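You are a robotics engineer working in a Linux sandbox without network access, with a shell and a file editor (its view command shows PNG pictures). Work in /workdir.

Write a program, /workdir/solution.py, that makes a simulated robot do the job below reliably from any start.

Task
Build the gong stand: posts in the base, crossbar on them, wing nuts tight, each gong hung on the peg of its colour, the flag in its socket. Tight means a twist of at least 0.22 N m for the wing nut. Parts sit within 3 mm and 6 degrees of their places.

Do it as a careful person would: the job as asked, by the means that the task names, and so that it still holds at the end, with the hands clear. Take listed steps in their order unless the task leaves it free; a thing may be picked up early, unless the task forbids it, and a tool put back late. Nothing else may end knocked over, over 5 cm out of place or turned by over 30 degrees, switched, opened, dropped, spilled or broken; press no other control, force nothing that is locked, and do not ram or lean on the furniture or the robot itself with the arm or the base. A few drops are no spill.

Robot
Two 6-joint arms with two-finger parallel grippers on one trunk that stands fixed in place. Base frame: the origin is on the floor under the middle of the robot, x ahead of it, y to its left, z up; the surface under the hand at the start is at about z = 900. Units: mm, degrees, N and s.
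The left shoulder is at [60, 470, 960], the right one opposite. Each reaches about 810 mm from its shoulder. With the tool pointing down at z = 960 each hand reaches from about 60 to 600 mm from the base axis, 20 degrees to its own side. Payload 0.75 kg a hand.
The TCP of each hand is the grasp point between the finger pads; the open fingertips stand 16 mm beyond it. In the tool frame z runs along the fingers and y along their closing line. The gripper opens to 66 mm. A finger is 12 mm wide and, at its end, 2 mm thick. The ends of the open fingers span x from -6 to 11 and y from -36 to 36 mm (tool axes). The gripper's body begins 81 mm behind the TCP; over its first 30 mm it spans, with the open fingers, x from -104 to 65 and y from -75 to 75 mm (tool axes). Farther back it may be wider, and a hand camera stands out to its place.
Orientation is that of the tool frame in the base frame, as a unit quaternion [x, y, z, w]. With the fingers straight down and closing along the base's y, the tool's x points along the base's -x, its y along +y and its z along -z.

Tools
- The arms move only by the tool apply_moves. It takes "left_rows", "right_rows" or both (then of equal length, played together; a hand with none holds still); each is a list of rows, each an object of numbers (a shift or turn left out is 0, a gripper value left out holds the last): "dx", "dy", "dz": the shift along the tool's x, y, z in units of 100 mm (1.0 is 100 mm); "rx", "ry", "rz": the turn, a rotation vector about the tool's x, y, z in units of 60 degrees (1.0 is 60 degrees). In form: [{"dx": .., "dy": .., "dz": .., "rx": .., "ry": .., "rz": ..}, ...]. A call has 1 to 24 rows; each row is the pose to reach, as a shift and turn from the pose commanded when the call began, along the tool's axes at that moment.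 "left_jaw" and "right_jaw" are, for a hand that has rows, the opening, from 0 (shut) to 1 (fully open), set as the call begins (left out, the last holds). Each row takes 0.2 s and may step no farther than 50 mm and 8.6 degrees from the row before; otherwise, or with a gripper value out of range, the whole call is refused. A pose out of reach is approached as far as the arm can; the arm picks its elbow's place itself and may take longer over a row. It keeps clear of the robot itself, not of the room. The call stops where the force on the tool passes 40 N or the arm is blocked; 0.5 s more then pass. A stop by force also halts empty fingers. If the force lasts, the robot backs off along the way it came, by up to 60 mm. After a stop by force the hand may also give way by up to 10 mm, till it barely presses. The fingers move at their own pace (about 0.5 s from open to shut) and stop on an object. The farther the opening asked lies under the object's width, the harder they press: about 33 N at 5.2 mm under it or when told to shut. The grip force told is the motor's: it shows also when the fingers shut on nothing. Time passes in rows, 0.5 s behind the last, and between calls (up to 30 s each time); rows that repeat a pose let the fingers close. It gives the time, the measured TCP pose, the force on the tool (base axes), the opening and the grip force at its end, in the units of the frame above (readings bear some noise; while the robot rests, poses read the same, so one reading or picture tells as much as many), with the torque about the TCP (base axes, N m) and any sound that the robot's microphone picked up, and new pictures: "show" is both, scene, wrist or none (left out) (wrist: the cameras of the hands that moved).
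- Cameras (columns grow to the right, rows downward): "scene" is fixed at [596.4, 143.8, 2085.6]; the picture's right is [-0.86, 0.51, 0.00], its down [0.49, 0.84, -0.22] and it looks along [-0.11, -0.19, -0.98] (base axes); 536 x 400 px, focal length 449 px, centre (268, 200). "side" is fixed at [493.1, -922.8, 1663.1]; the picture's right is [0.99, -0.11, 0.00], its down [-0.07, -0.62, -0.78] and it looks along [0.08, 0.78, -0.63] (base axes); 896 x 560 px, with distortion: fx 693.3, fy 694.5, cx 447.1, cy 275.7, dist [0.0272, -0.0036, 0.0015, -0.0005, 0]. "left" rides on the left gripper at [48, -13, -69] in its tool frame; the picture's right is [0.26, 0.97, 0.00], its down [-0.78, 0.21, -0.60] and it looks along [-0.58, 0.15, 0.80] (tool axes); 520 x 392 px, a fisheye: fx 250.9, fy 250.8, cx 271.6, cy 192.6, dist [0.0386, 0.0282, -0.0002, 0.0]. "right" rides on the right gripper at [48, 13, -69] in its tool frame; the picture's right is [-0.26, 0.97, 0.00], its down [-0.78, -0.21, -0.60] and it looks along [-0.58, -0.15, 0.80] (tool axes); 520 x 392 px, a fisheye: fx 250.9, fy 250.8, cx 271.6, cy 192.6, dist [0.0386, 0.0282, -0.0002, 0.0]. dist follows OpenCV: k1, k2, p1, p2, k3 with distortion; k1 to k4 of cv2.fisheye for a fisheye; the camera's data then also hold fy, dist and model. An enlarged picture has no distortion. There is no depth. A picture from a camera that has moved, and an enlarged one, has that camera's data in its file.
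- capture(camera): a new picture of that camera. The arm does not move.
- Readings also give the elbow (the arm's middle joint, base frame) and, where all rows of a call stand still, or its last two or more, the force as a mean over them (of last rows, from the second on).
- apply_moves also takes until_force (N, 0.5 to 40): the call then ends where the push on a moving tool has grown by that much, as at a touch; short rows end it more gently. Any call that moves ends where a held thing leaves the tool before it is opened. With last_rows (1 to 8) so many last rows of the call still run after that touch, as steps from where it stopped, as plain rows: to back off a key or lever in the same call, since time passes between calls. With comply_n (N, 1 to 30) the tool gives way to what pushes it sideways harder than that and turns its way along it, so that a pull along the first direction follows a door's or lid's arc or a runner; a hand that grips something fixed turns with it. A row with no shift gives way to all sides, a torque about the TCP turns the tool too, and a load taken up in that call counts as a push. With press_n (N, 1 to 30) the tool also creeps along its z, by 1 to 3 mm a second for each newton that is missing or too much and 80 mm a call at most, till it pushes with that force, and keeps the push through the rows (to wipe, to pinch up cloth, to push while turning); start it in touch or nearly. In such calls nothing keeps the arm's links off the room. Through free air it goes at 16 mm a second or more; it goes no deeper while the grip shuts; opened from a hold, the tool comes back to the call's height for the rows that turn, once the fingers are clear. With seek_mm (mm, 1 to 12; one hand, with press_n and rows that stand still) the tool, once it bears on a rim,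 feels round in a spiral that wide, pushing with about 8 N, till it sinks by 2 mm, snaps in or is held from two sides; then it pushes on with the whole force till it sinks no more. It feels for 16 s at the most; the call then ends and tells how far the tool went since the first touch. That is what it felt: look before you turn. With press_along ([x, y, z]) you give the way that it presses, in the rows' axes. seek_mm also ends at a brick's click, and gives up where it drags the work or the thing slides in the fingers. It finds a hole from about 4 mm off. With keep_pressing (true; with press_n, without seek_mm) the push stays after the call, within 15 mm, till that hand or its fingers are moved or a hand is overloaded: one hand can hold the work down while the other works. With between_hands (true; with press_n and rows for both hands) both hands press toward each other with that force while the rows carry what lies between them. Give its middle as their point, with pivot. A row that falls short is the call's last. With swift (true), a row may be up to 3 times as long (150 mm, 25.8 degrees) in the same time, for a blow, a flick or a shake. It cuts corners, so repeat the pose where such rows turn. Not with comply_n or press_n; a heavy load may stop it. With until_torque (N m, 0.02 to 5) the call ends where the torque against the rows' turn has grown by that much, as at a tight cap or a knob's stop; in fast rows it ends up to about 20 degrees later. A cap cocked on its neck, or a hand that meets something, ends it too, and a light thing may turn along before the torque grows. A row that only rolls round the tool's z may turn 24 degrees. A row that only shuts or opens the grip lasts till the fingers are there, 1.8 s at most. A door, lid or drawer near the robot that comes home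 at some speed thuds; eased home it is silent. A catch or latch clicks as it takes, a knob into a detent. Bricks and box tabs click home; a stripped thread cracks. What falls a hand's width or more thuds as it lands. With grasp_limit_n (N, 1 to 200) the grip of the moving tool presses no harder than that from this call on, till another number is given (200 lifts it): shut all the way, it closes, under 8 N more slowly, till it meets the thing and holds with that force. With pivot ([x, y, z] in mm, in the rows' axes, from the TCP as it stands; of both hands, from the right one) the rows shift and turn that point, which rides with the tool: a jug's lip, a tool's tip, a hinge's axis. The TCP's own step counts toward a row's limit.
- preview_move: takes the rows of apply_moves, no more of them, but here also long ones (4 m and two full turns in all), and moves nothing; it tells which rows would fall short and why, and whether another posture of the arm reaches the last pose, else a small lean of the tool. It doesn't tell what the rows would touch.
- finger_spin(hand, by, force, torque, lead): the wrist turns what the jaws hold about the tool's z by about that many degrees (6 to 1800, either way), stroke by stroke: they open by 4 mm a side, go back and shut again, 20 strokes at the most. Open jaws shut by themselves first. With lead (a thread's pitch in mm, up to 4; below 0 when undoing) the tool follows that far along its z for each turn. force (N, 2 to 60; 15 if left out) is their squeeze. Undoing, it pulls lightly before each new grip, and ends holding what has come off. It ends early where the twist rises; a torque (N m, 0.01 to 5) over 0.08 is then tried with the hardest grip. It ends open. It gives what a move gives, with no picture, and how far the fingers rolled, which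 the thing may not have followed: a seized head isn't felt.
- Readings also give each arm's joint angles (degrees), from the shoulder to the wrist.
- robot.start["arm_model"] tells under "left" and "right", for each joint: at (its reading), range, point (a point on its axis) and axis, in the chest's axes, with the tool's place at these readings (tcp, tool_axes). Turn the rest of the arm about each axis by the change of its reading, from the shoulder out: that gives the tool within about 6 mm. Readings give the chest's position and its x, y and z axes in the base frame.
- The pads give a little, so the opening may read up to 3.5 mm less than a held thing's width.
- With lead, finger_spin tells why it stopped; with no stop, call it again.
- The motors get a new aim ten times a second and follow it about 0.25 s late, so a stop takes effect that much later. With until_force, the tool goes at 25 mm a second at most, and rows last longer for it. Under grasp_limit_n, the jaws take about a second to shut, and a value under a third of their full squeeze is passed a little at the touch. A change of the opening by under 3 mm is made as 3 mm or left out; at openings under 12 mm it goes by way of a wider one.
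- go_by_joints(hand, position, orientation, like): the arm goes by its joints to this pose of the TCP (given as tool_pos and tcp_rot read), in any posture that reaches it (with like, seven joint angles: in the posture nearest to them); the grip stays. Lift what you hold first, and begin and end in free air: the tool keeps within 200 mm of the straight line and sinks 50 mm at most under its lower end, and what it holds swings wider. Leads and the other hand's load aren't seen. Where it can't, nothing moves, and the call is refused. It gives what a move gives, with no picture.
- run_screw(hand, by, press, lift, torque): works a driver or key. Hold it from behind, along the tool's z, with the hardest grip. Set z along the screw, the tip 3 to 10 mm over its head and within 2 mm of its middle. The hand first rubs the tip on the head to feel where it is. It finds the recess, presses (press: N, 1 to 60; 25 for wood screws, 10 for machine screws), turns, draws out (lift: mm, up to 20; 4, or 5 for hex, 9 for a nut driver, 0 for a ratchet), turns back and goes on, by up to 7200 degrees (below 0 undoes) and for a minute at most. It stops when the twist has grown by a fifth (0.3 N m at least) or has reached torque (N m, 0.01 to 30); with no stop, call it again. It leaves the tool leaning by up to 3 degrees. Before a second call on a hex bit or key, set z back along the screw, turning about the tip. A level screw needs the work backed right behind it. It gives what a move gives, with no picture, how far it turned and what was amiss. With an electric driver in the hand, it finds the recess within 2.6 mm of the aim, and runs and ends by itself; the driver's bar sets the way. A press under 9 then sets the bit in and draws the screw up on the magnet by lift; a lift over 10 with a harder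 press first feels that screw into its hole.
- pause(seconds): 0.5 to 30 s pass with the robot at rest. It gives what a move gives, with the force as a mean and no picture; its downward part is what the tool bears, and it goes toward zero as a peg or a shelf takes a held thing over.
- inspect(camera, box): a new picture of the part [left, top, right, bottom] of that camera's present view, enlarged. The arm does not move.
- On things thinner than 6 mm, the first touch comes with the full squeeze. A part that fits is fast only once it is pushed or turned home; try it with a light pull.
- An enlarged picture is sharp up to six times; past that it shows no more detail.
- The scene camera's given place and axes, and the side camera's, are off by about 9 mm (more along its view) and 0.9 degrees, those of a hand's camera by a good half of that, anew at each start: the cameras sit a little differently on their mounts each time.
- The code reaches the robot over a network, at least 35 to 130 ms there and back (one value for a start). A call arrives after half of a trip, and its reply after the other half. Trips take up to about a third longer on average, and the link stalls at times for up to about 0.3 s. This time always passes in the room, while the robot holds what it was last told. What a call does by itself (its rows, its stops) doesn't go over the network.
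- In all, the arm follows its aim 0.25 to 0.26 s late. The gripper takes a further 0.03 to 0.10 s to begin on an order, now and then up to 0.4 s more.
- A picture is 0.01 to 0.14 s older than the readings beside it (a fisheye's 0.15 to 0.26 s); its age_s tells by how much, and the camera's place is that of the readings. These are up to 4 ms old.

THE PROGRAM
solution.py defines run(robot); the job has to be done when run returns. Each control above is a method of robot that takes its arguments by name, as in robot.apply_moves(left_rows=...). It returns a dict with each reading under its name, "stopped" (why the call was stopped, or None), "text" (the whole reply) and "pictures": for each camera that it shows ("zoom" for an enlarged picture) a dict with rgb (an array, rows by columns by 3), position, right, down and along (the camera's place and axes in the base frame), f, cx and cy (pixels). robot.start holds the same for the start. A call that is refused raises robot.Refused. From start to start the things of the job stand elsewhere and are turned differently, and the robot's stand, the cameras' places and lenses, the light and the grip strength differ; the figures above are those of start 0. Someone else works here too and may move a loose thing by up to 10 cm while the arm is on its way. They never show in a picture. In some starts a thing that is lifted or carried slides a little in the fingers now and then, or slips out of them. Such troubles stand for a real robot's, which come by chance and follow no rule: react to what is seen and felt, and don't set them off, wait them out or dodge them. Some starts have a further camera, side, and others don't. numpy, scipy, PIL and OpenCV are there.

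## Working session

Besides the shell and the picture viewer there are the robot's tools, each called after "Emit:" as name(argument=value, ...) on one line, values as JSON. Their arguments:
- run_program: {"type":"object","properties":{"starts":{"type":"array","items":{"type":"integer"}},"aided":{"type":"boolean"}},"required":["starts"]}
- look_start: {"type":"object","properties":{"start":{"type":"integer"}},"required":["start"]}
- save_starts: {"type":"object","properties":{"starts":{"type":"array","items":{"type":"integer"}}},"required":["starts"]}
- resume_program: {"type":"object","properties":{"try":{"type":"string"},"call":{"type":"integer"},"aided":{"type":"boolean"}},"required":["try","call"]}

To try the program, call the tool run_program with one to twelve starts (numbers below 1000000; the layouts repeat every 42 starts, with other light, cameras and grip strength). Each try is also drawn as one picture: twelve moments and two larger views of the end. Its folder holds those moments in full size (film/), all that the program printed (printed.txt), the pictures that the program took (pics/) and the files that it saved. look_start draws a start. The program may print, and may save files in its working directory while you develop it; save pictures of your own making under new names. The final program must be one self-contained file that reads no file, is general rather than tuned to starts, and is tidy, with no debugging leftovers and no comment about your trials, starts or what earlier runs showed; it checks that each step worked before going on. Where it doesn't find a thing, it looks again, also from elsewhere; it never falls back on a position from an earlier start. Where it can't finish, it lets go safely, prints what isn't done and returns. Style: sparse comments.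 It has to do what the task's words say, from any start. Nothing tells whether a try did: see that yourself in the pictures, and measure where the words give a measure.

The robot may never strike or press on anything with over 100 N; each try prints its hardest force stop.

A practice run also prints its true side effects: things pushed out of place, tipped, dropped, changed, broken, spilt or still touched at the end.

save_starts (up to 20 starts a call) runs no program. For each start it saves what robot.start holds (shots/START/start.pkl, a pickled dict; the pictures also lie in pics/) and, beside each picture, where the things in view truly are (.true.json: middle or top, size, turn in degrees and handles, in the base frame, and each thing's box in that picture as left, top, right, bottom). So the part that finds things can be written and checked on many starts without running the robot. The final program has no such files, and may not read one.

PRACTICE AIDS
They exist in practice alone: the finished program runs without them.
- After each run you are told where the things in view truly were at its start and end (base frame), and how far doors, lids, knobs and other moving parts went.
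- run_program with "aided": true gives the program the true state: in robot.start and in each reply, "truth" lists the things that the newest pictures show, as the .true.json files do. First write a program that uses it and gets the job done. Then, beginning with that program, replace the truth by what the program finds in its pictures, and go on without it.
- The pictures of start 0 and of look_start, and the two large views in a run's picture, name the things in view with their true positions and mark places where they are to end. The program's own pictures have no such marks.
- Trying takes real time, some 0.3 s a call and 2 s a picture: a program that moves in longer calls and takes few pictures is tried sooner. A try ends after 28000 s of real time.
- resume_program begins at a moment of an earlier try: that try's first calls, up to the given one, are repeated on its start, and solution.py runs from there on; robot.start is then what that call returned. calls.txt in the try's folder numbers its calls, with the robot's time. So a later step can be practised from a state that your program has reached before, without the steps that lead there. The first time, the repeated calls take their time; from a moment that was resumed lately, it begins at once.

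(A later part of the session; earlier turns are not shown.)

```bash
cd /workdir; cat src/s70_join.py src/s75_nuts.py
```

```text
# ---------------------------------------------------------------- putting a held thing into its seat

def headroom(thing):
    return 15 + thing.kind.size / 15


class Seat:
    """The place of a held thing. It goes in against the way out, and at the entry each tip meets its target's rim."""

    def __init__(self, hold, goal, out, entry, tips, parent, sinks=0.0, within=4.0):
        self.arm, self.thing, self.world = hold.arm, hold.arm.held, hold.arm.world
        self.goal, self.way, self.entry = goal, goal()[:3, :3].T @ out, entry
        self.targets, self.tips = list(tips), np.array(list(tips.values()), float)
        self.eyes, self.posture, self.tried = [], hold.q, []
        self.thing.place = Place(parent, inv(parent.W) @ shifted(goal(), -sinks * Z), self.tips, within)

    @property
    def out(self):
        return self.goal()[:3, :3] @ self.way

    @property
    def mouths(self):
        return at(self.goal(), self.tips) + self.entry * self.out

    def tool(self, height, aside=0.0):
        return shifted(self.goal(), height * self.out + aside) @ inv(self.thing.W) @ self.arm.W

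    def misses(self):
        return at(self.thing.W, self.tips) - at(self.goal(), self.tips)

    def height(self):
        return (self.misses() @ self.out).max()

    def doubts(self):
        return [self.world.beliefs.doubt(self.thing, target, mouth, self.out)
                for target, mouth in zip(self.targets, self.mouths)]

    def watch(self):
        """Brings the other hand's camera to a side from which it adds the most."""
        arm, helper = self.arm, self.world.other(self.arm)
        mouth = min(self.mouths, key=lambda p: norm(p - helper.stand[:3, 3]))
        blind = max(self.doubts(), key=COST)[1] if self.tried else unit(arm.camera.W[:3, 3] - mouth)
        later = [self.tool(self.entry), self.tool(0), backed(self.tool(0), 50)]
        keep_off = [b for W in later for b in arm.boxes(arm.nearest(W, arm.q), arm.width + PLAY)]
        keep_off += placed_boxes(self.thing.kind.boxes, self.goal())

        def cost_of(ways, _):
            stale = sum(np.maximum(ways @ way - .9, 0) for way in self.tried)
            return 8 * (ways @ blind) ** 2 + 12 * (ways @ self.out - .3) ** 2 + 40 * stale

        self.eyes = [arm.name] + ["scene"] * (len(self.tips) > 1)
        try:
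            go(helper, vantage(helper, mouth + box_points(*3 * [(-12, 0, 12)]), (150, 340), cost_of, keep_off))
            self.eyes.append(helper.name)
            self.tried.append(unit(helper.camera.W[:3, 3] - mouth))
        except NoWay:
            park(helper)
            self.eyes = [arm.name, "scene"]

    def look(self, size=24):
        world = self.world
        for target, mouth, tip in zip(self.targets, self.mouths, self.tips):
            points = np.r_[mouth + box_points(*3 * [(-size, size)]), [at(self.thing.W, tip)]]
            things = [world.bar] * (world.bar.mounted and target in world.posts) + [target, self.thing]
            seen = [world.look(eye, things, points, 3)[-2:] for eye in self.eyes]
            for thing, verdicts in zip((target, self.thing), zip(*seen)):
                if False in verdicts and True not in verdicts and not world.sight(thing, self.eyes):
                    raise Slipped(self.arm) if thing is self.arm.held else Lost(thing)

    def hover(self, height, within=.5, aside=0.0):
        low = self.entry + 2 - (self.misses() @ self.out).min()
        if height > self.entry and low > 4:
            self.arm.line(shifted(self.arm.W, (low + 2) * self.out), 6, touching=True)
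        W = self.tool(height, aside)
        self.arm.line(W, 8)
        self.arm.settle(W, within, at(inv(self.arm.W) @ self.thing.W, self.tips.mean(0)), self.out)

    def feel_round(self, height, radius):
        side = frame(self.out, (1, 1, 1))[:, 0]
        ring = [self.tool(height, radius * rot(self.out, a) @ side) for a in range(0, 361, 45)]
        self.arm.play(self.arm.path_through(ring + 2 * [self.tool(height)]), touching=True)

    def touched(self):
        self.world.jostle()
        self.thing.loosen((.3, .05, .3, .5, 1, .5), self.arm.W @ pose((4.5, 0, 10)))
        self.look()

    def enter(self, depth=9):
        """Lines up at the rim by sight and goes in; where it bears on the rim, it feels round."""
        arm = self.arm
        go(arm, arm.nearest(self.tool(self.entry + headroom(self.thing)), self.posture))
        check_held(arm)
        self.watch()
        self.look()
        self.hover(self.entry + 6, 1.5)
        self.look()
        for attempt in range(6):
            if attempt == 3 or attempt < 2 and max(self.doubts(), key=COST)[0] > 1.1:
                self.hover(self.entry + 6, 1.5)
                self.watch()
                self.look()
            self.hover(self.entry + 2.5)
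            arm.line(self.tool(self.entry - depth), 5, touching=True)
            if attempt:
                self.feel_round(self.entry - depth, 1 + attempt * .7)
            self.touched()
            if self.height() < self.entry - 3.5:
                return
        self.hover(self.entry + headroom(self.thing), 3)
        raise Trouble("the %s doesn't go in" % self.thing.name)

    def push_home(self):
        for attempt in range(3):
            for height in (0, -3, -7, -12):
                if self.height() > .6 or not height:
                    self.arm.line(self.tool(height), 6, touching=True)
            if attempt:
                self.feel_round(-8, 2 * attempt)
            self.touched()
            if self.height() < 2:
                self.arm.ease()
                return
        self.arm.line(self.tool(self.entry + 15), 6, touching=True)
        raise Trouble("the %s sticks" % self.thing.name)

    def probe(self):
        """Makes sure by feel that the seat bears the thing."""
        self.arm.line(self.tool(-7), 5, touching=True)
        if self.height() < -3.5:
            self.arm.line(self.tool(self.entry + 20), 6, touching=True)
            self.world.base.loosen((5, 5, 0, 0, 0, 1))
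            self.arm.tool.loosen((3, 3, 3, .5, .5, .5))
            raise Lost(self.targets[0])
        self.arm.ease()

    def release(self, sigmas):
        """Lets go, and checks that the thing stays in its place."""
        thing = self.thing
        let_go(self.arm)
        thing.attach(thing.place.parent)
        self.world.jostle()
        thing.loosen(sigmas, thing.W @ pose(self.tips.mean(0)))
        self.look(45)
        thing.mounted = thing.in_place()
        if not thing.mounted:
            raise Lost(thing)


def fetch(world, thing, target, places, out, entry, tip=(0, 0, 0), suits=lambda W: 0, **how):
    """Takes a thing to one of its places on the target; gives the seat."""
    goals = [target.W @ place for place in places]
    hold = bring(world, thing, goals, (entry + headroom(thing)) * out, 35 * (out if thing.parent is target else Z), suits)
    place = next(place for place, goal in zip(places, goals) if goal is hold.W)
    return Seat(hold, lambda: target.W @ place, out, entry, {target: tip}, target, **how)


def set_post(world, post, x):
    seat = fetch(world, post, world.base, turned((x, 0, 8), 90), Z, 26)
    seat.enter()
    seat.push_home()
    seat.release((.5, .5, 1, 1, 1, 1))


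def lay_bar(world):
    def goal():
        a, b = (at(post.W, SHOULDER * Z) for post in world.posts)
        across = np.cross(Z, b - a)
        return pose((a + b) / 2, frame(np.cross(b - a, across), across))

    hold = bring(world, world.bar, [goal()], (26 + headroom(world.bar)) * Z, 30 * Z)
    seat = Seat(hold, goal, Z, 26, {post: (x, 0, 0) for post, x in zip(world.posts, (-SPAN, SPAN))}, world.base)
    seat.enter()
    seat.push_home()
    seat.release((.5, .5, 1, 1, 1, 1))


def start_nut(world, nut, post):
    seat = fetch(world, nut, post, turned(132 * Z, 15), Z, 6, sinks=3, within=5.5)
    seat.enter(8)
    seat.probe()
    seat.release((.3, .3, 1, 1, 1, 3))


def hang_gong(world, colour):
    bar, gong, hole = world.bar, world.gongs[colour], GONG_WIDTH[colour] + 16
    seat = fetch(world, gong, bar, turned((world.pegs[colour], -25, 7 - hole), 180), -bar.W[:3, 1], 12, hole * Z, sinks=3.2)
    seat.enter(12)
    seat.hover(0, .7, -3.2 * Z)
    seat.release((.5, 1, .5, 3, 3, 5))


def set_flag(world):
    bar = world.bar
    seat = fetch(world, world.flag, bar, turned(14 * Z, 30), Z, 13.5,
                 suits=lambda W: 60 * (angle(W[:3, 0], bar.W[:3, 0]) > 10))
    seat.enter()
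    seat.push_home()
    seat.release((.5, .5, 1, 2, 2, 3))
# ---------------------------------------------------------------- tightening the wing nuts

SEATED = SHOULDER + 14
BOSS = 17
FORK = BOSS + 2
TIGHT = .38


def fork_pose(arm, centre, yaw, tilt):
    """The fingertips on both sides of a point, with the tool leaning toward the shoulder."""
    outward = unit((centre - arm.stand[:3, 3]) * (1, 1, 0))
    R = rot(np.cross(outward, Z), tilt) @ frame(-Z, rot(Z, yaw) @ X)
    return pose(centre - R @ (4, 0, 16), R)


def least_tilt(arm, centre):
    tilts = np.arange(0, 46, 3)
    poses = np.array([fork_pose(arm, centre, 0, tilt) @ pose((4, 0, 0)) for tilt in tilts])
    spare = arm.chain.solve(inv(arm.foot.W) @ poses)[1]
    return float(np.interp(12, spare, tilts))


def draw_near(arm, post):
    """Slides one end of the stand toward the arm, till the hand can stand nearly upright over its nut."""
    world, base = arm.world, arm.world.base
    far = next(other for other in world.posts if other is not post).W[:3, 3]
    stud = at(post.W, (SEATED + 12) * Z)
    boxes = world.fixed_boxes([thing for thing in world.things if thing.rides_on(base)])[1:]
    need = min(base.kind.cloud.gaps(base.W, boxes)[0] - 1, 5)
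    options = []
    for turn, slide in itertools.product(range(-20, 21, 2), range(-30, 31, 10)):
        d = np.r_[slide * base.W[:3, 0], 0, 0, turn]
        way = [twist(share * d, far) for share in np.linspace(.2, 1, 5)]
        cost = 10 * max(least_tilt(arm, at(way[-1], stud)) - 11, 0) + 2 * abs(turn) + abs(slide)
        if base.kind.cloud.gaps([move @ base.W for move in way], boxes).min() > need:
            options.append((cost, way))
    way = min(options, key=lambda option: option[0])[1]
    shift = at(way[-1], stud) - stud
    if norm(shift) < 8:
        return
    grips = [grip for grip in post.kind.grips if at(grip.T, (4.5, 0, 9))[2] < 70]
    found = holds(arm, [post.W], shift, grips, world.fixed_boxes([post]), PLAY)
    if not found:
        raise Trouble("no grip to draw the stand near")
    reach_for(min(found, key=lambda h: h.cost + at(h.grip.T, (4.5, 0, 9))[2] / 3), post)
    start = arm.W
    arm.play(arm.path_through([between(start, way[-1] @ start, t) for t in eased(12)]), touching=True)
    arm.set_jaw(arm.width + PLAY)
    moved = untwist(arm.W @ inv(start), stud)
    base.T = twist(moved * (1, 1, 0, 0, 0, 1), stud) @ base.T
    base.loosen((3, 3, 0, 0, 0, 3), pose(stud))
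    arm.line(backed(arm.W, 45))
    world.jostle()
    if not world.sight(base, ("scene", arm.name)):
        raise Lost(base)
    world.look("scene", [world.bar])
    world.look(arm.name, [base, post])


def turn_fork(arm, fork, span):
    """One stroke; gives how far it went, and whether it ended because the nut bears."""
    start, back = arm.W, 0.0
    for _ in range(8):
        path = arm.path_through([fork(a) for a in np.linspace(back, span, int((span - back) / 7) + 3)[1:]])
        stopped = arm.play(path, touching=True, until_torque=.15)
        back = (yaw_of(start[:3, 1]) - yaw_of(arm.W[:3, 1]) + 5) % 360 - 5 if stopped else span
        if stopped:
            back += 4
            arm.line(fork(back), touching=True)
        if arm.wrench[5] > .14 or back > span - 5 or norm(arm.wrench[:3]) > 14:
            break
    return back, arm.wrench[5] > .14


def pull_tight(arm, start, centre):
    """Pinches the boss as well and turns on about the stud in small steps; gives the turn and the twist that it met."""
    arm.settle(start, 1.5, tries=4)
    arm.ease()
    arm.set_jaw(0)
    turn = 0
    with contextlib.suppress(NoWay):
        while arm.wrench[5] < TIGHT and turn < 54 and arm.q[5] < arm.chain.high[5] - 7 and abs(arm.width - BOSS) < 5:
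            arm.line(twist(np.r_[0, 0, 0, 0, 0, -turn - 3], centre) @ start, touching=True)
            turn += 3
    return turn, arm.wrench[5]


def tighten(world, nut, post):
    """Runs a nut down by its wings, the fingers standing beside its boss like a fork, till the twist is reached."""
    arm = min(world.arms, key=lambda arm: norm(post.centre - arm.stand[:3, 3]))
    for _ in range(2):
        if least_tilt(arm, at(post.W, (SEATED + 12) * Z)) > 14:
            draw_near(arm, post)

    def fork(back, up=0.0):
        centre = at(nut.W, 7 * Z) + up * Z
        return fork_pose(arm, centre, yaw - back, least_tilt(arm, centre + 5 * Z))

    def first_posture(up):
        centre, wings = at(nut.W, 7 * Z) + up * Z, yaw_of(nut.W[:3, 0])
        options = [(q, a) for a in (wings + 80, wings + 260)
                   for q in arm.solve(fork_pose(arm, centre, a, least_tilt(arm, centre + 5 * Z)))[0]
                   if abs(q[3]) < 90 and q[5] > arm.chain.low[5] + 6]
        return min(options, key=lambda option: option[0][5])

    def see(anew=False):
        near = at(nut.W, box_points((-25, 25), (-25, 25), (-40, 25)))
        if False in world.look(arm.name, [post, world.bar], near, 3):
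            world.base.loosen((2, 2, 0, 0, 0, 3), nut.W)
            if not world.sight(world.base, ("scene",)):
                raise Lost(world.base)
            world.look(arm.name, [post, world.bar], near, 3)
        if anew:
            world.spin(nut, arm.name)
        if not world.sight(nut, (arm.name,)):
            raise Lost(nut)

    arm.set_jaw(50)
    q, yaw = first_posture(35)
    go(arm, q)
    see(anew=True)
    for stroke in range(20):
        q, yaw = first_posture(6)
        arm.play(joint_path(arm.q, q, 4 + int(np.abs(q - arm.q).max() / 22)), swift=True)
        see()
        if stroke == 2:
            world.threaded.add(nut)
        arm.line(fork(0))
        arm.settle(fork(0), 1.2, tries=4)
        arm.set_jaw(FORK)
        back, bears = turn_fork(arm, fork, arm.chain.high[5] - 12 - arm.q[5])
        more, torque = pull_tight(arm, fork(back - 6, -2), nut.W[:3, 3]) if bears else (0, 0)
        back += max(more - 6, 0)
        turn = max(back + (yaw_of(nut.W[:3, 0]) + 45 - yaw + 90) % 180 - 90, 0)
        arm.line(shifted(arm.W, 2 * Z), touching=True, jaw=42)
        nut.T = nut.T @ pose((0, 0, -turn / 360), rot(Z, -turn))
        nut.loosen((.3, .3, .2, .7, .7, 12))
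        world.jostle()
        arm.line(fork(back - 10, 35 if torque > TIGHT else 6), jaw=50)
        if torque > TIGHT:
            see()
            if at(inv(world.bar.W), nut.W[:3, 3])[2] > SEATED - SHOULDER + 2.5:
                nut.loosen((0, 0, 2, 0, 0, 0))
                raise Lost(nut)
            world.tight.add(nut)
            return
    raise Trouble("a wing nut doesn't come tight")
```

```bash
cd /workdir; sed -n 547,572p runs/039_start93/log.txt | cut -c1-220; awk '$1+0>=1368 && $1+0<=1394' runs/039_start93/moves.txt | cut -c1-330 | head -40
```

```text
[825 1330/1412] CHECKPOINT 10 call 825 rss 399
[825 1330/1412] STEP 10 the yellow gong on its peg
[825 1330/1412] plan 0.6s yellow gong ('left', 10.9, array([ 0. ,  0.7, -0.7]), array([ 0., -5., 75.])) ('left', 3.5, array([ 0. ,  0.7, -0.7]), array([ 0., -5., 75.]))
[828 1337/1416]   fit left yellow_gong q 0.81 sup 86 [-0.6 -0.4  0.5 -0.  -1.1 -0.1] sd [3.3 2.7 2.1 3.  3.2 3.3]
[830 1339/1417]   fit left yellow_gong q 0.85 sup 90 [-0.3 -0.   0.2 -0.2 -0.8  0.1] sd [1.3 1.1 1.1 1.1 1.4 1.5]
[835 1345/1421] closed left yellow gong 18.9 20
[837 1347/1423]   fit left yellow_gong q 0.82 sup 103 [ 0.4  0.1  0.6  0.2 -0.3 -0.4] sd [2.9 1.6 2.2 2.5 4.2 2.3]
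[837 1347/1424] plan 0.8s yellow gong ('left', 0.0, array([ 0. ,  0.7, -0.7]), array([-0., -4., 75.])) ('left', 3.8, array([ 0. ,  0.7, -0.7]), array([-0., -4., 75.]))
[842 1365/1438]   fit left yellow_gong q 0.77 sup 97 [-0.2 -0.1  0.1 -0.  -0.2  0. ] sd [2.8 1.1 2.1 1.2 3.9 1.7]
[843 1371/1442] seat watch  [-37.7   1.2   1.3] [-0.9  3.6 -1.6] doubt 0.8
[844 1371/1443]   fit left crossbar q 0.78 sup 34 [-0.2  0.5  0.1  0.2  0.3  0.9] sd [1.3 1.3 1.2 1.  1.1 1. ]
[844 1371/1443]   fit left yellow_gong q 0.79 sup 74 [-0.1 -0.   0.   0.1 -0.3 -0.5] sd [1.3 1.  1.1 1.1 1.3 1.4]
[845 1371/1445]   fit right crossbar q 0.55 sup 221 [ 0.1 -0.9  0.6 -0.1 -0.5 -0.2] sd [1.5 1.3 1.4 1.  1.1 1. ]
[845 1371/1445]   fit right yellow_gong q 0.73 sup 43 [-0.1  0.1 -0.   0.  -0.1  0.1] sd [1.3 1.2 1.1 1.1 1.2 1.4]
[854 1381/1453] seat hover (18, 1.5) [-19.2   2.3  -7.8] [-0.9  1.2 -1. ] doubt 0.4
[855 1381/1453]   fit left crossbar q 0.70 sup 46 [-0.3  0.1  0.1  0.3  0.2  1. ] sd [1.1 1.1 1.1 1.  1.1 1. ]
[855 1381/1454]   fit left yellow_gong q 0.78 sup 80 [ 0.1 -0.  -0.  -0.   0.1 -0.4] sd [1.1 1.  1.  1.  1.1 1.3]
[856 1381/1455]   fit right crossbar q 0.55 sup 212 [-0.3 -0.7  0.7 -0.  -0.3 -0.1] sd [1.1 1.2 1.1 1.  1.1 1. ]
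[856 1381/1455]   fit right yellow_gong q 0.77 sup 87 [ 0.   0.6 -0.1  0.1  0.1  0.1] sd [1.1 1.2 1.1 1.1 1.1 1.3]
[865 1391/1462] seat hover (14.5,) [-15.6   3.2  -8.3] [-0.5 -0.3 -1.5] doubt 0.4
[867 1393/1466]   fit left crossbar q 0.70 sup 48 [ 1.1 -0.5  0.4  0.4 -0.5  0.3] sd [1.3 1.2 1.1 1.  1.1 1.1]
[867 1393/1466]   fit left yellow_gong q 0.79 sup 88 [ 0.  -0.  -0.  -0.1 -0.   0.1] sd [1.2 1.  1.1 1.2 1.6 1.3]
[868 1393/1467]   fit right crossbar q 0.54 sup 196 [ 1.  -1.   0.2 -0.3  0.5 -0.1] sd [1.2 1.2 1.1 1.  1.1 1. ]
[868 1393/1467]   fit right yellow_gong q 0.80 sup 92 [-0.2  0.3 -0.2 -0.   0.1  0. ] sd [1.1 1.2 1.1 1.1 1.1 1.2]
[868 1393/1467] seat touched  [-12.   -1.9 -10.8] [-7.1  4.6 -1.6] doubt 0.2
[877 1403/1477] seat hover (14.5,) [-15.5   2.1  -8.2] [ 1.1 -1.1 -1.7] doubt 0.4
1368 1 -65.796 38.762 68.429 78.835 66.855 -105.71 -66.171 39.225 69.681 78.517 66.692 -106.112 -0.3 2.8 0.0 -0.04 0.01 -0.01 1.0 1.0 -1.0 -1.0 1.0 1.0 0.093 -0.216 0.232 0.23 0.059 -0.232 18.9
1369 1 -65.78 38.897 68.186 78.764 66.789 -105.485 -66.188 39.421 69.37 78.486 66.641 -106.069 -0.8 2.8 -1.0 0.01 0.01 0.0 1.0 1.0 -1.0 -1.0 0.61 1.0 0.109 -0.082 -0.011 0.157 0.03 -0.005 18.9
1370 1 -64.157 39.938 66.308 78.715 65.307 -104.11 -64.479 40.592 67.369 78.307 65.388 -104.435 -2.1 3.1 -0.5 -0.01 -0.03 0.03 1.0 1.0 -1.0 -1.0 -1.0 1.0 0.133 -0.046 -0.098 0.101 0.027 0.2 18.9
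1373 1 -64.243 40.051 67.384 79.034 65.081 -105.03 -64.46 40.703 67.38 78.405 65.164 -104.714 -0.1 -0.6 -0.3 -0.01 0.03 0.02 0.63 1.0 1.0 0.29 -1.0 -1.0 0.133 -0.046 -0.098 0.101 0.027 0.2 18.9
1374 1 -64.404 39.646 67.569 79.183 65.038 -105.198 -64.455 40.704 67.438 78.433 65.148 -104.777 0.1 0.1 0.6 0.01 -0.01 -0.03 0.14 0.47 1.0 0.92 -1.0 -1.0 0.096 -0.087 0.087 0.149 -0.016 0.032 18.9
1375 1 -64.576 39.233 67.725 79.229 65.003 -105.336 -64.447 40.762 67.588 78.611 64.813 -104.825 0.9 -2.2 2.0 0.04 0.02 0.05 -0.39 -0.08 1.0 1.0 -1.0 -1.0 0.056 -0.127 0.243 0.183 -0.051 -0.105 18.9
1376 1 -64.763 38.534 67.806 79.061 65.294 -105.45 -64.512 40.498 68.095 78.838 64.968 -105.508 1.5 -2.3 -0.4 0.02 0.02 -0.06 -0.97 -1.0 1.0 0.27 0.76 -1.0 0.013 -0.197 0.325 0.128 0.081 -0.218 18.9
1377 1 -64.763 38.534 67.806 79.061 65.294 -105.45 -64.532 40.517 67.995 78.571 65.45 -105.402 -0.2 -2.4 -0.3 0.01 0.0 -0.05 -0.97 -1.0 1.0 0.27 0.76 -1.0 0.002 -0.134 0.152 -0.041 0.136 0.01 28.9
1378 1 -69.656 35.177 70.906 77.493 70.371 -106.199 -69.304 37.13 71.044 77.237 70.261 -106.088 1.2 -3.0 -0.4 0.04 0.01 -0.03 -1.0 -1.0 1.0 -1.0 1.0 -1.0 0.002 -0.134 0.152 -0.041 0.136 0.01 28.9
1381 -1 13.979 23.576 89.311 94.113 71.428 0.762 13.839 24.168 89.876 93.544 71.306 0.618 -1.1 -0.6 0.4 0.0 -0.04 0.0 1.0 1.0 -1.0 1.0 -1.0 1.0 0.078 0.071 -0.192 0.018 0.06 0.122 24.1
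1382 -1 23.672 9.032 101.072 142.207 14.158 19.288 23.32 10.43 101.418 140.861 14.287 20.338 1.8 0.3 -0.7 0.01 -0.05 0.03 1.0 -1.0 1.0 1.0 -1.0 1.0 0.078 0.071 -0.192 0.018 0.06 0.122 24.1
1384 -1 22.695 7.899 111.595 160.466 -18.287 24.927 22.986 8.065 111.897 160.76 -18.45 24.771 -0.7 0.1 0.7 0.01 0.02 0.02 -1.0 1.0 1.0 -1.0 1.0 -1.0 0.09 0.018 -0.109 0.599 -0.083 -0.554 24.1
1386 -1 21.02 11.255 110.241 165.486 -14.251 20.709 21.296 11.617 111.153 165.726 -14.73 20.483 -1.2 -0.5 0.4 0.0 0.02 -0.02 -1.0 1.0 -1.0 1.0 1.0 -1.0 0.024 0.055 -0.077 0.225 -0.114 -0.109 24.1
1388 -1 20.684 15.564 108.246 162.663 -11.801 23.599 20.974 15.786 109.299 162.702 -12.031 23.508 -1.4 -1.0 1.1 0.0 0.05 0.02 -1.0 1.0 -1.0 -1.0 1.0 1.0 -0.001 -0.013 -0.01 -0.048 0.02 0.148 24.1
1389 -1 20.684 15.564 108.246 162.663 -11.801 23.599 20.987 15.888 109.266 161.412 -11.914 24.934 -2.2 -0.7 1.3 -0.01 0.03 -0.02 -1.0 1.0 -1.0 -1.0 1.0 1.0 -0.021 0.037 -0.056 0.019 -0.035 0.029 10.7
1390 -1 20.678 10.964 104.97 170.059 -18.417 16.002 20.982 12.353 106.098 168.305 -18.49 17.997 0.8 0.4 -1.2 0.0 -0.01 -0.02 -1.0 -1.0 -1.0 1.0 -1.0 -1.0 -0.021 0.037 -0.056 0.019 -0.035 0.029 10.7
1393 1 25.2 -14.822 95.895 -0.098 95.104 0.219 24.586 -14.111 96.101 0.297 95.017 -0.349 1.0 0.0 0.4 0.02 -0.03 0.05 1.0 -1.0 1.0 -1.0 1.0 1.0 -0.05 -0.163 0.129 0.002 0.045 0.039 28.9
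```

```bash
cd /workdir; cat src/s40_arm.py src/s30_chain.py
```

```text
# ---------------------------------------------------------------- moving an arm

DOWN = np.diag([-1.0, 1, -1])
OPEN = 66
STRAIGHT = 9
BERTH = 15
SWEEP = np.array([1, 1, .8, .4, .4, .3])
# Degrees that each joint gives way: per metre of lever to elbow, wrist and tool, per litre of load, and by friction
SAG = np.array([(0, 1, 0, 0, 0, 0), (0, 1.1, 1.1, 0, 0, 0), (0, .8, .85, 2.1, 1.5, 0)])
LOAD_SAG = np.array([0, 7.5, 8, 24, 13, 0])
FRICTION = np.array([(.25, .14, .19, .1, .07, .18), (0, .45, .28, .15, .3, 0)])


def eased(count):
    t = np.arange(1, count + 1) / count
    return t * t * (3 - 2 * t)


def joint_path(a, b, count):
    return a + eased(count)[:, None] * (b - a)


def legs(a, b):
    """The stretches of the way between two postures; the wrist passes through its straight in one of its own."""
    corners, bend = [a, b], np.sign(b[4]) * np.eye(6)[4]
    if abs(a[4]) < STRAIGHT:
        corners.insert(1, a + bend * (14 - a @ bend))
    elif a[4] * b[4] < 0:
        middle = a + (b - a) * a[4] / (a[4] - b[4])
        corners[1:1] = middle - 14 * bend, middle + 14 * bend
    return list(zip(corners, corners[1:]))


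def cheapest_way(tolls, free, tests=250):
    """The nodes from the first to the second; only the edges of the cheapest way so far are tested."""
    passed = set()
    for _ in range(tests):
        total, towards = dijkstra(tolls, indices=1, return_predecessors=True)
        if np.isinf(total[0]):
            break
        way = [0]
        while way[-1] != 1:
            way.append(towards[way[-1]])
        edges = sorted((edge for edge in zip(way, way[1:]) if edge not in passed), key=min)
        if not edges:
            return way
        if free(*edges[0]):
            passed.add(edges[0])
        else:
            tolls[edges[0]] = tolls[edges[0][::-1]] = np.inf
    return None


class Arm:
    def __init__(self, world, name):
        start, beliefs = world.robot.start, world.beliefs
        self.world, self.name, self.side = world, name, 1 if name == "left" else -1
        self.chain = Chain(start["arm_model"][name])
        chest = pose(start["chest position"], Rotation.from_matrix(np.transpose(start["chest axes"])).as_matrix())
        self.stand = chest @ pose(self.chain.shoulder)
        self.foot = Frame(beliefs, self.stand, (6, 6, 3, .6, .6, .6))
        self.joints = Joints(beliefs, self.chain, self.foot)
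        self.tool = Frame(beliefs, np.eye(4), 6 * [.1], self.joints)
        mount = inv(tool_reading(start, name)) @ View(start["pictures"][name]).told
        self.camera = Frame(beliefs, mount, (5, 5, 6, .4, .4, .4), self.tool)
        self.take_readings(start)
        self.aim, self.way, self.bias = self.q, np.zeros(6), np.zeros(6)
        self.held = self.grip = None

    @property
    def q(self):
        return self.joints.read

    @property
    def W(self):
        return self.tool.W

    def take_readings(self, reply):
        chain, name = self.chain, self.name
        angles = np.array(reply[name + "_joint angles"])[chain.USED] * chain.sign + chain.zero
        q = chain.nearest(inv(self.stand) @ tool_reading(reply, name), angles)
        change = np.abs(q - self.q).sum()
        keep = np.exp(-change / 150)
        self.tool.T = twist(keep * untwist(self.tool.T, 0 * Z), 0 * Z)
        self.tool.fade(keep)
        self.joints.read = q
        self.joints.nudge(0)
        self.tool.loosen(np.sqrt(1.003 + .04 * min(change, 3) - keep ** 2) * np.array([.4, .4, .4, .15, .15, .15]))
        self.reply, self.width = reply, reply[name + "_width"]
        self.wrench = np.r_[reply[name + "_wrist_force"], reply[name + "_wrist_torque"]]

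    def solve(self, W):
        """Joint readings in both wrist postures for true tool poses, and how well the arm is placed there."""
        both, spare = self.chain.solve(inv(self.foot.W) @ W @ inv(self.tool.T))
        both = both - self.joints.offset
        room = np.minimum(both - self.chain.low, self.chain.high - both).min(-1)
        return both, np.minimum.reduce(np.broadcast_arrays(
            room - 4, np.abs(both[..., 4]) - 14, spare[..., None] - 7, self.fold_gap(both)))

    def nearest(self, W, like):
        offset = self.joints.offset
        return self.chain.nearest(inv(self.foot.W) @ W @ inv(self.tool.T), like + offset) - offset

    def fold_gap(self, q):
        """The gap between the hand's outer parts and its own forearm."""
        back = -(turns(2, -q[..., 5]) @ turns(1, -q[..., 4]))[..., 2]
        parts = np.array([(-85, 0, 85), (0, 62, 110), (0, -62, 110)])
        along = np.maximum(back @ parts.T, 0)
        return (np.sqrt((parts ** 2).sum(1) - along ** 2) - (62, 50, 50)).min(-1)

    def poses(self, q):
        """True poses of the tool and of the forearm."""
        elbow, _, axes, T = self.chain.links(q + self.joints.offset)
        forearm = T.copy()
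        forearm[..., :3, :3], forearm[..., :3, 3] = axes, elbow
        return self.foot.W @ T @ self.tool.T, self.foot.W @ forearm

    def boxes(self, q=None, width=None):
        """The room that the other arm has to leave to this one."""
        tool, forearm = self.poses(self.q if q is None else q)
        boxes = placed_boxes(hand_boxes(self.width if width is None else width), tool) + placed_boxes(FOREARM, forearm)
        return [(T, half + BERTH) for T, half in boxes]

    def load(self):
        """The room that the held thing needs in case it has slid, and where it sits on the tool."""
        if not self.held:
            return None
        points, inside = self.held.kind.points, inv(self.W) @ self.held.W
        return Cloud(points, .1 * np.maximum(np.linalg.norm(at(inside, points), axis=1) - 30, 0)), inside

    def gaps(self, q, boxes, width, load=None):
        tool, forearm = self.poses(q)
        gaps = np.minimum(hand_cloud(round(width)).gaps(tool, boxes), FOREARM_CLOUD.gaps(forearm, boxes))
        return gaps if load is None else np.minimum(gaps, load[0].gaps(tool @ load[1], boxes))

    def lag(self, q, way):
        """How far the aim has to lie from the joints, against their sag and friction."""
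        (axes, points), (elbow, wrist, _, T) = self.chain.axes(q), self.chain.links(q)
        levers = np.array([(np.cross(p - points, -Z) * axes).sum(1) / 1000 for p in (elbow, wrist, T[:3, 3])])
        sag = (levers * SAG).sum(0) + levers[2] * LOAD_SAG * (self.held.kind.volume if self.held else 0)
        return way * (FRICTION[0] + FRICTION[1] * np.abs(sag)) - sag + self.bias

    def send(self, aims, jaw=None, **how):
        """Plays rows to these joint aims; tells why it stopped, if it did."""
        if jaw is not None:
            how[self.name + "_jaw"] = float(np.clip(jaw / OPEN, 0, 1))
        todo, stride = list(aims), 3 if how.get("swift") else 1
        while todo:
            rows, origin, last = [], inv(self.chain.tool(self.aim)), np.eye(4)
            while todo and len(rows) < 24:
                T = origin @ self.chain.tool(todo[0])
                step = inv(last) @ T
                if norm(step[:3, 3]) > 48 * stride or norm(rotvec(step[:3, :3])) > 8.3 * stride:
                    todo.insert(0, (self.aim + todo[0]) / 2)
                    continue
                values = np.r_[T[:3, 3] / 100, rotvec(T[:3, :3]) / 60]
                rows.append(dict(zip(("dx", "dy", "dz", "rx", "ry", "rz"), values.tolist())))
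                self.aim, last = todo.pop(0), T
            stopped = self.review(self.world.act("apply_moves", **{self.name + "_rows": rows}, **how))
            if stopped:
                return stopped
        return None

    def review(self, reply):
        """After a move that ended early, the aim is where the arm is; gives the reason."""
        stopped = reply["stopped"] or np.abs(self.aim - self.q).max() > 9 and "it fell short"
        if stopped:
            self.bias = np.zeros(6)
            self.aim = self.q + self.lag(self.q, 0)
        for arm in self.world.arms:
            if arm.held and arm.width < max(arm.grip.width - 4, arm.grip.width / 3):
                raise Slipped(arm)
        return stopped

    def play(self, path, touching=False, **how):
        """Follows joint readings, one a row. In free air it learns from what it misses by."""
        aims, last = [], self.q
        for q in path:
            self.way, last = np.clip(self.way + (q - last) / .15, -1, 1), q
            aims.append(q + self.lag(q, self.way))
        stopped = self.send(aims, **how)
        miss = path[-1] - self.q
        if not touching and not stopped:
            if np.abs(miss).max() < 2.5:
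                self.bias = np.clip(self.bias + .5 * miss, -1.2, 1.2)
            elif norm(self.wrench[:3]) < 7:
                self.aim = self.q + self.lag(self.q, self.way)
        return stopped

    def path_through(self, poses, like=None):
        path = [self.q if like is None else like]
        for W in poses:
            path.append(self.nearest(W, path[-1]))
        path = np.array(path)
        if ((path[1:] < self.chain.low + 1).any() or (path[1:] > self.chain.high - 1).any()
                or path[1:, 2].min() < 9 or np.abs(np.diff(path, axis=0)).max() > 30):
            raise NoWay("the way is out of the %s arm's reach" % self.name)
        return path[1:]

    def line(self, W, step=12.0, start=None, **how):
        start = self.W if start is None else start
        d = untwist(W @ inv(start), start[:3, 3])
        count = int(max(norm(d[:3]) / step, 2.5 * norm(d[3:]) / step)) + 2
        return self.play(self.path_through([between(start, W, t) for t in eased(count)]), **how)

    def settle(self, W, within=.6, point=(0, 0, 0), loose=None, tries=8):
        """Corrects till a point of the tool is where the pose puts it; along the loose way less is asked."""
        for _ in range(tries):
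            miss = at(W, point) - at(self.W, point)
            if loose is not None:
                miss -= .7 * loose * (miss @ loose)
            if norm(miss) < within and norm(rotvec(W[:3, :3] @ self.W[:3, :3].T)) < .8:
                return True
            self.line(W)
        return False

    def ease(self):
        """Stops pressing, without backing off."""
        self.way = np.zeros(6)
        self.play([self.q] * 2, touching=True)

    def set_jaw(self, opening, **how):
        self.send([self.aim] * 4, opening, **how)

    def by_ways(self, ends, spread, count):
        """Postures near the two ends of a way and between them."""
        tools, vias = self.poses(ends)[0], []
        for k in range(count):
            share = RNG.choice([0, .5, 1, RNG.random()])
            via = ends[0] + share * (ends[1] - ends[0])
            if k % 2:
                W = backed(between(*tools, share), RNG.uniform(0, 90) * RNG.integers(2))
                via = self.nearest(shifted(W, spread * RNG.uniform((-30, -30, 0), (30, 30, 90))), via)
            else:
                via += spread * RNG.random() * 2 * (RNG.normal(size=6) * (10, 7, 9, 12, 12, 12) - (0, 10, 4, 0, 0, 0))
            vias.append(via)
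        vias = np.clip(vias, np.maximum(self.chain.low + 5, (-120, -60, 20, -180, -180, -180)), self.chain.high - 5)
        return vias[np.abs(vias[:, 4]) > 15]

    def tolls(self, postures):
        """What the way between each two postures costs; a load should stay low and well over the bench."""
        a, b = postures[:, None], postures[None]
        tolls = np.abs(a - b) @ SWEEP + 12
        if self.held:
            q = a + (b - a) * np.linspace(.1, .9, 5)[:, None, None, None]
            spots = self.poses(q)[0][..., :3, :] @ np.r_[at(inv(self.W), self.held.centre), 1]
            tolls *= 1 + 4 * np.logaddexp(0, self.world.peril(spots) / 15).mean(0)
        return tolls

    def route(self, goal):
        """Joint postures to pass through: the cheapest free way over by-ways that spread ever wider."""
        ends, load = np.array([self.q, goal]), self.load()
        groups = self.world.obstacles(self)
        tight = [self.gaps(ends, boxes, self.width, load) for boxes in groups]

        def free(a, b, widen):
            path = np.vstack([np.linspace(p, q, int(np.abs(q - p) @ SWEEP / 1.8) + 3)[1:] for p, q in legs(a, b)])
            more = widen * np.abs(path[:, None] - ends) @ (6, 6, 5, 2, 2, 1) - 1.5
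            return (self.poses(path)[0][:, 0, 3].min() > min(170, self.W[0, 3] - 5) and self.fold_gap(path).min() > -4
                    and all((self.gaps(path[k::4], boxes, self.width, load) > np.minimum(gaps + more[k::4], 12).min(1)).all()
                            for k in (1, 3, 0, 2) for boxes, gaps in zip(groups, tight)))

        if self.gaps(goal, groups[1], self.width)[0] < -2 - BERTH:
            raise NoWay("the other arm is in the %s arm's way" % self.name)
        if not load and free(*ends, .12):
            return [goal]
        for spread, widen in ((1, .12), (1.5, .08), (2, .05), (2, .03), (3, .02)):
            vias = self.by_ways(ends, spread, 130)
            postures = np.r_[ends, vias[self.gaps(vias, sum(groups, []), self.width, load) > 10][:70]]
            way = cheapest_way(self.tolls(postures), lambda i, k: free(postures[i], postures[k], widen))
            if way:
                return list(postures[way[1:]])
        raise NoWay("no free way for the %s arm" % self.name)

    def travel(self, goal):
        """Rows can't tell the wrist's two postures apart, so the arm changes between them by its joints."""
        def follow():
            stopped = path and self.play(path)
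            if stopped:
                raise NoWay("the %s arm was held up: %s" % (self.name, stopped))
            path.clear()

        corners, path = [self.q] + self.route(goal), []
        for a, b in itertools.chain(*map(legs, corners, corners[1:])):
            if a[4] * np.sign(b[4]) < STRAIGHT:
                follow()
                self.go_by_joints(b)
            else:
                size = np.abs(b - a)
                path += list(joint_path(a, b, int(max(size[:3].sum() * 1.3, size[3:].sum() * .9) / (5 if self.held else 7)) + 3))
        follow()

    def go_by_joints(self, q):
        aim = q + self.lag(q, 0)
        T = self.stand @ self.chain.tool(aim)
        reply = self.world.act("go_by_joints", hand=self.name, position=T[:3, 3].tolist(),
                               orientation=Rotation.from_matrix(T[:3, :3]).as_quat().tolist(),
                               like=np.insert((aim - self.chain.zero) * self.chain.sign, 2, 0).tolist())
        self.aim = aim
        stopped = self.review(reply)
        if stopped:
            raise NoWay("the %s arm was held up: %s" % (self.name, stopped))
# ---------------------------------------------------------------- arm kinematics

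def turns(axis, degrees):
    c, s = np.cos(np.radians(degrees)), np.sin(np.radians(degrees))
    i, j = (axis + 1) % 3, (axis + 2) % 3
    R = np.zeros(np.shape(degrees) + (3, 3))
    R[..., axis, axis], R[..., i, i], R[..., j, j], R[..., j, i], R[..., i, j] = 1, c, c, s, -s
    return R


def tool_reading(reply, name):
    return pose(reply[name + "_tool_pos"], Rotation.from_quat(reply[name + "_tcp_rot"]).as_matrix())


class Chain:
    """Waist, shoulder, elbow and a spherical wrist, seen from the shoulder; all angles zero is straight up."""

    USED = [0, 1, 3, 4, 5, 6]

    def __init__(self, model):
        point, axis, read = (np.array(model[key], float)[self.USED] for key in ("point", "axis", "at"))
        self.shoulder = point[1]
        self.upper, self.fore, self.hand = (norm(b - a) for a, b in
                                            ((point[1], point[2]), (point[2], point[4]), (point[4], model["tcp"])))
        tool = pose(model["tcp"] - self.shoulder, Rotation.from_matrix(np.transpose(model["tool_axes"])).as_matrix())
        q = min(self.solve(tool)[0], key=lambda q: abs(abs(q[3]) - abs(read[3])))
        self.sign = np.sign((self.axes(q)[0] * axis).sum(1))
        self.zero = q - self.sign * read
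        self.low, self.high = np.sort(np.array(model["range"])[self.USED].T * self.sign + self.zero, 0)

    def links(self, q):
        """The elbow, the wrist, the forearm's axes and the tool's pose."""
        q = np.moveaxis(np.asarray(q, float), -1, 0)
        waist = turns(2, q[0])
        forearm = waist @ turns(1, q[1] + q[2])
        elbow = (waist @ turns(1, q[1]))[..., 2] * self.upper
        wrist = elbow + forearm[..., 2] * self.fore
        T = np.zeros(q.shape[1:] + (4, 4))
        T[..., :3, :3] = forearm @ turns(2, q[3]) @ turns(1, q[4]) @ turns(2, q[5])
        T[..., :3, 3], T[..., 3, 3] = wrist + T[..., :3, 2] * self.hand, 1
        return elbow, wrist, forearm, T

    def tool(self, q):
        return self.links(q)[3]

    def axes(self, q):
        elbow, wrist, forearm, T = self.links(q)
        return (np.array([Z, forearm[:, 1], forearm[:, 1], forearm[:, 2], forearm @ turns(2, q[3])[:, 1], T[:3, 2]]),
                np.array([0 * Z, 0 * Z, elbow, wrist, wrist, wrist]))

    def jacobian(self, q):
        """The tool's twist in its own axes for a degree of each joint."""
        (axes, points), T = self.axes(q), self.tool(q)
        return np.r_[T[:3, :3].T @ np.radians(np.cross(axes, T[:3, 3] - points)).T, T[:3, :3].T @ axes.T]

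    def solve(self, T):
        """Both wrist postures for each pose, and how many millimetres of reach are to spare."""
        wrist = T[..., :3, 3] - self.hand * T[..., :3, 2]
        far, a, b = np.linalg.norm(wrist, axis=-1), self.upper, self.fore
        bend = np.arccos(np.clip((far ** 2 - a * a - b * b) / (2 * a * b), -1, 1))
        lean = np.arccos(wrist[..., 2] / far) - np.arctan2(b * np.sin(bend), a + b * np.cos(bend))
        arm = np.degrees([np.arctan2(wrist[..., 1], wrist[..., 0]), lean, bend])
        M = np.swapaxes(turns(2, arm[0]) @ turns(1, arm[1] + arm[2]), -1, -2) @ T[..., :3, :3]
        both = [[*arm, *np.degrees([np.arctan2(s * M[..., 1, 2], s * M[..., 0, 2]),
                                    s * np.arccos(np.clip(M[..., 2, 2], -1, 1)),
                                    np.arctan2(s * M[..., 2, 1], -s * M[..., 2, 0])])] for s in (1, -1)]
        return np.moveaxis(np.array(both), (0, 1), (-2, -1)), a + b - far

    def nearest(self, T, like):
        both = like + (self.solve(T)[0] - like + 180) % 360 - 180
        return both[np.abs(both - like).sum(1).argmin()]
```

```bash
cd /workdir; awk '$1+0>=841 && $1+0<=868' runs/039_start93/moves.txt | cut -c1-210 | head -40; sed -n 843,852p runs/039_start93/calls.txt | cut -c1-300
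```

```text
841 1 -61.551 38.16 51.848 44.44 71.531 -76.274 -61.843 37.267 56.268 44.06 69.695 -77.119 -0.8 2.8 -0.7 -0.06 0.02 -0.04 -1.0 1.0 -1.0 1.0 1.0 -1.0 0.274 0.021 -1.176 -0.067 1.2 0.278 18.9
843 -1 15.703 17.139 76.187 63.079 74.947 -78.333 15.454 17.492 76.948 62.321 74.977 -77.946 -2.1 -1.2 -0.5 -0.03 0.06 0.05 1.0 1.0 -1.0 1.0 -1.0 -1.0 -0.067 -0.204 0.133 0.045 0.026 -0.22 38.9
846 1 -59.323 40.398 49.095 43.218 71.449 -73.356 -60.227 39.455 53.332 42.799 69.879 -74.829 -1.9 3.2 -1.9 0.02 0.01 0.05 1.0 1.0 -1.0 -1.0 1.0 1.0 0.408 0.719 -1.2 -0.067 1.2 0.652 18.9
847 1 -59.2 40.779 49.093 43.676 71.446 -73.034 -60.123 40.396 52.515 43.008 70.25 -74.175 -1.8 3.2 -1.1 -0.05 0.03 0.02 1.0 1.0 -1.0 1.0 1.0 1.0 0.531 1.099 -1.2 0.101 1.2 0.972 18.9
848 1 -59.129 39.86 49.093 43.74 71.417 -73.052 -60.077 40.355 52.517 43.001 69.928 -73.994 0.6 -1.9 0.5 -0.01 0.02 0.03 1.0 -0.2 -1.0 1.0 0.83 0.93 0.602 1.009 -1.2 0.165 1.188 0.966 18.9
849 1 -59.081 39.234 49.093 43.808 71.445 -73.379 -59.987 40.196 52.45 43.136 70.173 -74.005 0.3 -1.2 -0.1 0.0 0.07 -0.03 1.0 -1.0 -1.0 1.0 1.0 -0.35 0.65 0.939 -1.2 0.232 1.2 0.87 18.9
850 1 -59.078 39.339 49.093 43.806 71.445 -73.586 -59.983 40.054 52.461 43.504 69.951 -74.503 2.1 -4.6 -0.7 0.01 0.02 -0.01 1.0 -0.86 -1.0 1.0 1.0 -1.0 0.653 0.95 -1.2 0.231 1.2 0.78 18.9
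851 1 -59.077 40.172 49.093 43.335 71.445 -73.067 -59.951 39.988 52.545 42.876 70.104 -74.261 -1.2 1.1 -1.0 0.01 0.01 0.04 1.0 0.22 -1.0 -1.0 1.0 1.0 0.654 1.031 -1.2 0.048 1.2 0.938 18.9
852 1 -59.143 40.827 49.092 43.715 71.444 -73.029 -59.97 40.285 52.667 43.245 70.193 -74.239 -1.3 1.6 -1.3 -0.05 0.02 0.04 0.8 1.0 -1.0 0.73 1.0 1.0 0.639 1.145 -1.2 0.177 1.2 0.976 18.9
853 1 -59.167 40.481 49.092 43.556 71.444 -73.003 -59.922 40.277 52.554 43.099 70.282 -74.076 -1.9 3.0 -1.0 -0.04 -0.07 -0.01 0.73 0.55 -1.0 0.01 1.0 1.0 0.633 1.112 -1.2 0.123 1.2 1.003 18.9
854 1 -59.294 40.175 49.092 43.611 71.379 -73.188 -59.968 40.344 52.323 43.209 70.346 -73.941 -0.9 1.2 -1.0 -0.01 0.01 -0.03 0.33 0.15 -1.0 0.26 0.61 0.27 0.604 1.082 -1.2 0.142 1.171 0.948 18.9
857 1 -58.799 41.097 48.4 43.272 71.365 -72.757 -59.718 40.196 52.584 43.111 69.892 -73.894 -1.3 2.4 -1.9 0.03 -0.01 -0.03 1.0 1.0 -1.0 -1.0 0.3 1.0 0.597 1.018 -1.2 0.105 1.11 0.826 18.9
858 1 -58.764 41.279 48.4 43.224 71.519 -72.692 -59.739 40.644 52.216 43.128 70.293 -73.782 -2.3 2.6 -1.7 -0.02 -0.05 0.03 1.0 1.0 -1.0 -1.0 1.0 1.0 0.633 1.2 -1.2 0.058 1.2 0.891 18.9
859 1 -58.718 41.148 48.399 43.168 71.518 -72.682 -59.739 40.716 52.04 43.16 70.555 -73.893 -1.1 3.2 -1.5 -0.01 -0.01 0.02 1.0 0.83 -1.0 -1.0 1.0 1.0 0.679 1.187 -1.2 0.002 1.2 0.901 18.9
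860 1 -58.671 40.651 48.399 43.096 71.232 -72.617 -59.726 40.533 52.405 43.107 69.793 -73.994 -1.2 0.3 -0.7 0.02 -0.01 -0.01 1.0 0.18 -1.0 -1.0 -0.71 1.0 0.725 1.138 -1.2 -0.071 1.072 0.966 18.9
861 1 -58.632 41.095 48.399 43.05 71.517 -72.501 -59.627 40.628 51.966 42.767 70.476 -73.658 -1.0 2.5 -1.2 -0.01 0.01 0.06 1.0 0.76 -1.0 -1.0 1.0 1.0 0.765 1.181 -1.2 -0.117 1.2 1.082 18.9
862 1 -58.674 41.057 48.398 43.413 71.318 -72.677 -59.621 40.62 52.068 43.022 69.904 -73.732 -1.0 1.2 -0.3 0.0 0.01 0.07 0.87 0.71 -1.0 0.66 -0.19 0.31 0.755 1.177 -1.2 0.008 1.111 1.029 18.9
863 1 -58.729 41.057 48.397 43.405 71.516 -72.728 -59.612 40.801 51.767 42.957 70.582 -73.763 -0.9 3.0 -1.0 -0.01 -0.02 -0.02 0.7 0.71 -1.0 0.62 1.0 0.11 0.742 1.177 -1.2 0.005 1.2 1.014 18.9
864 1 -58.805 40.13 48.397 43.489 71.198 -72.725 -59.572 40.791 51.763 43.001 70.054 -73.815 0.5 -1.3 -1.6 0.01 0.06 0.01 0.47 -0.49 -1.0 1.0 -0.9 0.12 0.725 1.087 -1.2 0.034 1.057 1.015 18.9
865 1 -58.966 39.693 48.397 43.497 71.467 -72.634 -59.578 40.694 51.796 43.095 70.405 -73.678 -0.5 -0.3 -1.5 -0.01 -0.03 0.02 -0.03 -1.0 -1.0 1.0 0.71 0.48 0.688 1.002 -1.2 0.042 1.179 1.042 18.9
866 1 -57.291 42.763 45.448 42.482 71.22 -70.568 -59.065 41.998 49.741 41.901 70.019 -71.897 -7.1 4.6 -1.6 0.0 -0.01 0.04 1.0 1.0 -1.0 -1.0 -0.5 1.0 0.654 0.965 -1.2 0.002 1.124 1.0 18.9
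843 1370.7 s apply_moves
844 1370.8 s inspect
845 1371.2 s inspect
846 1373.2 s apply_moves
847 1374.2 s apply_moves
848 1375.2 s apply_moves
849 1376.3 s apply_moves
850 1377.3 s apply_moves
851 1378.3 s apply_moves
852 1379.3 s apply_moves
```

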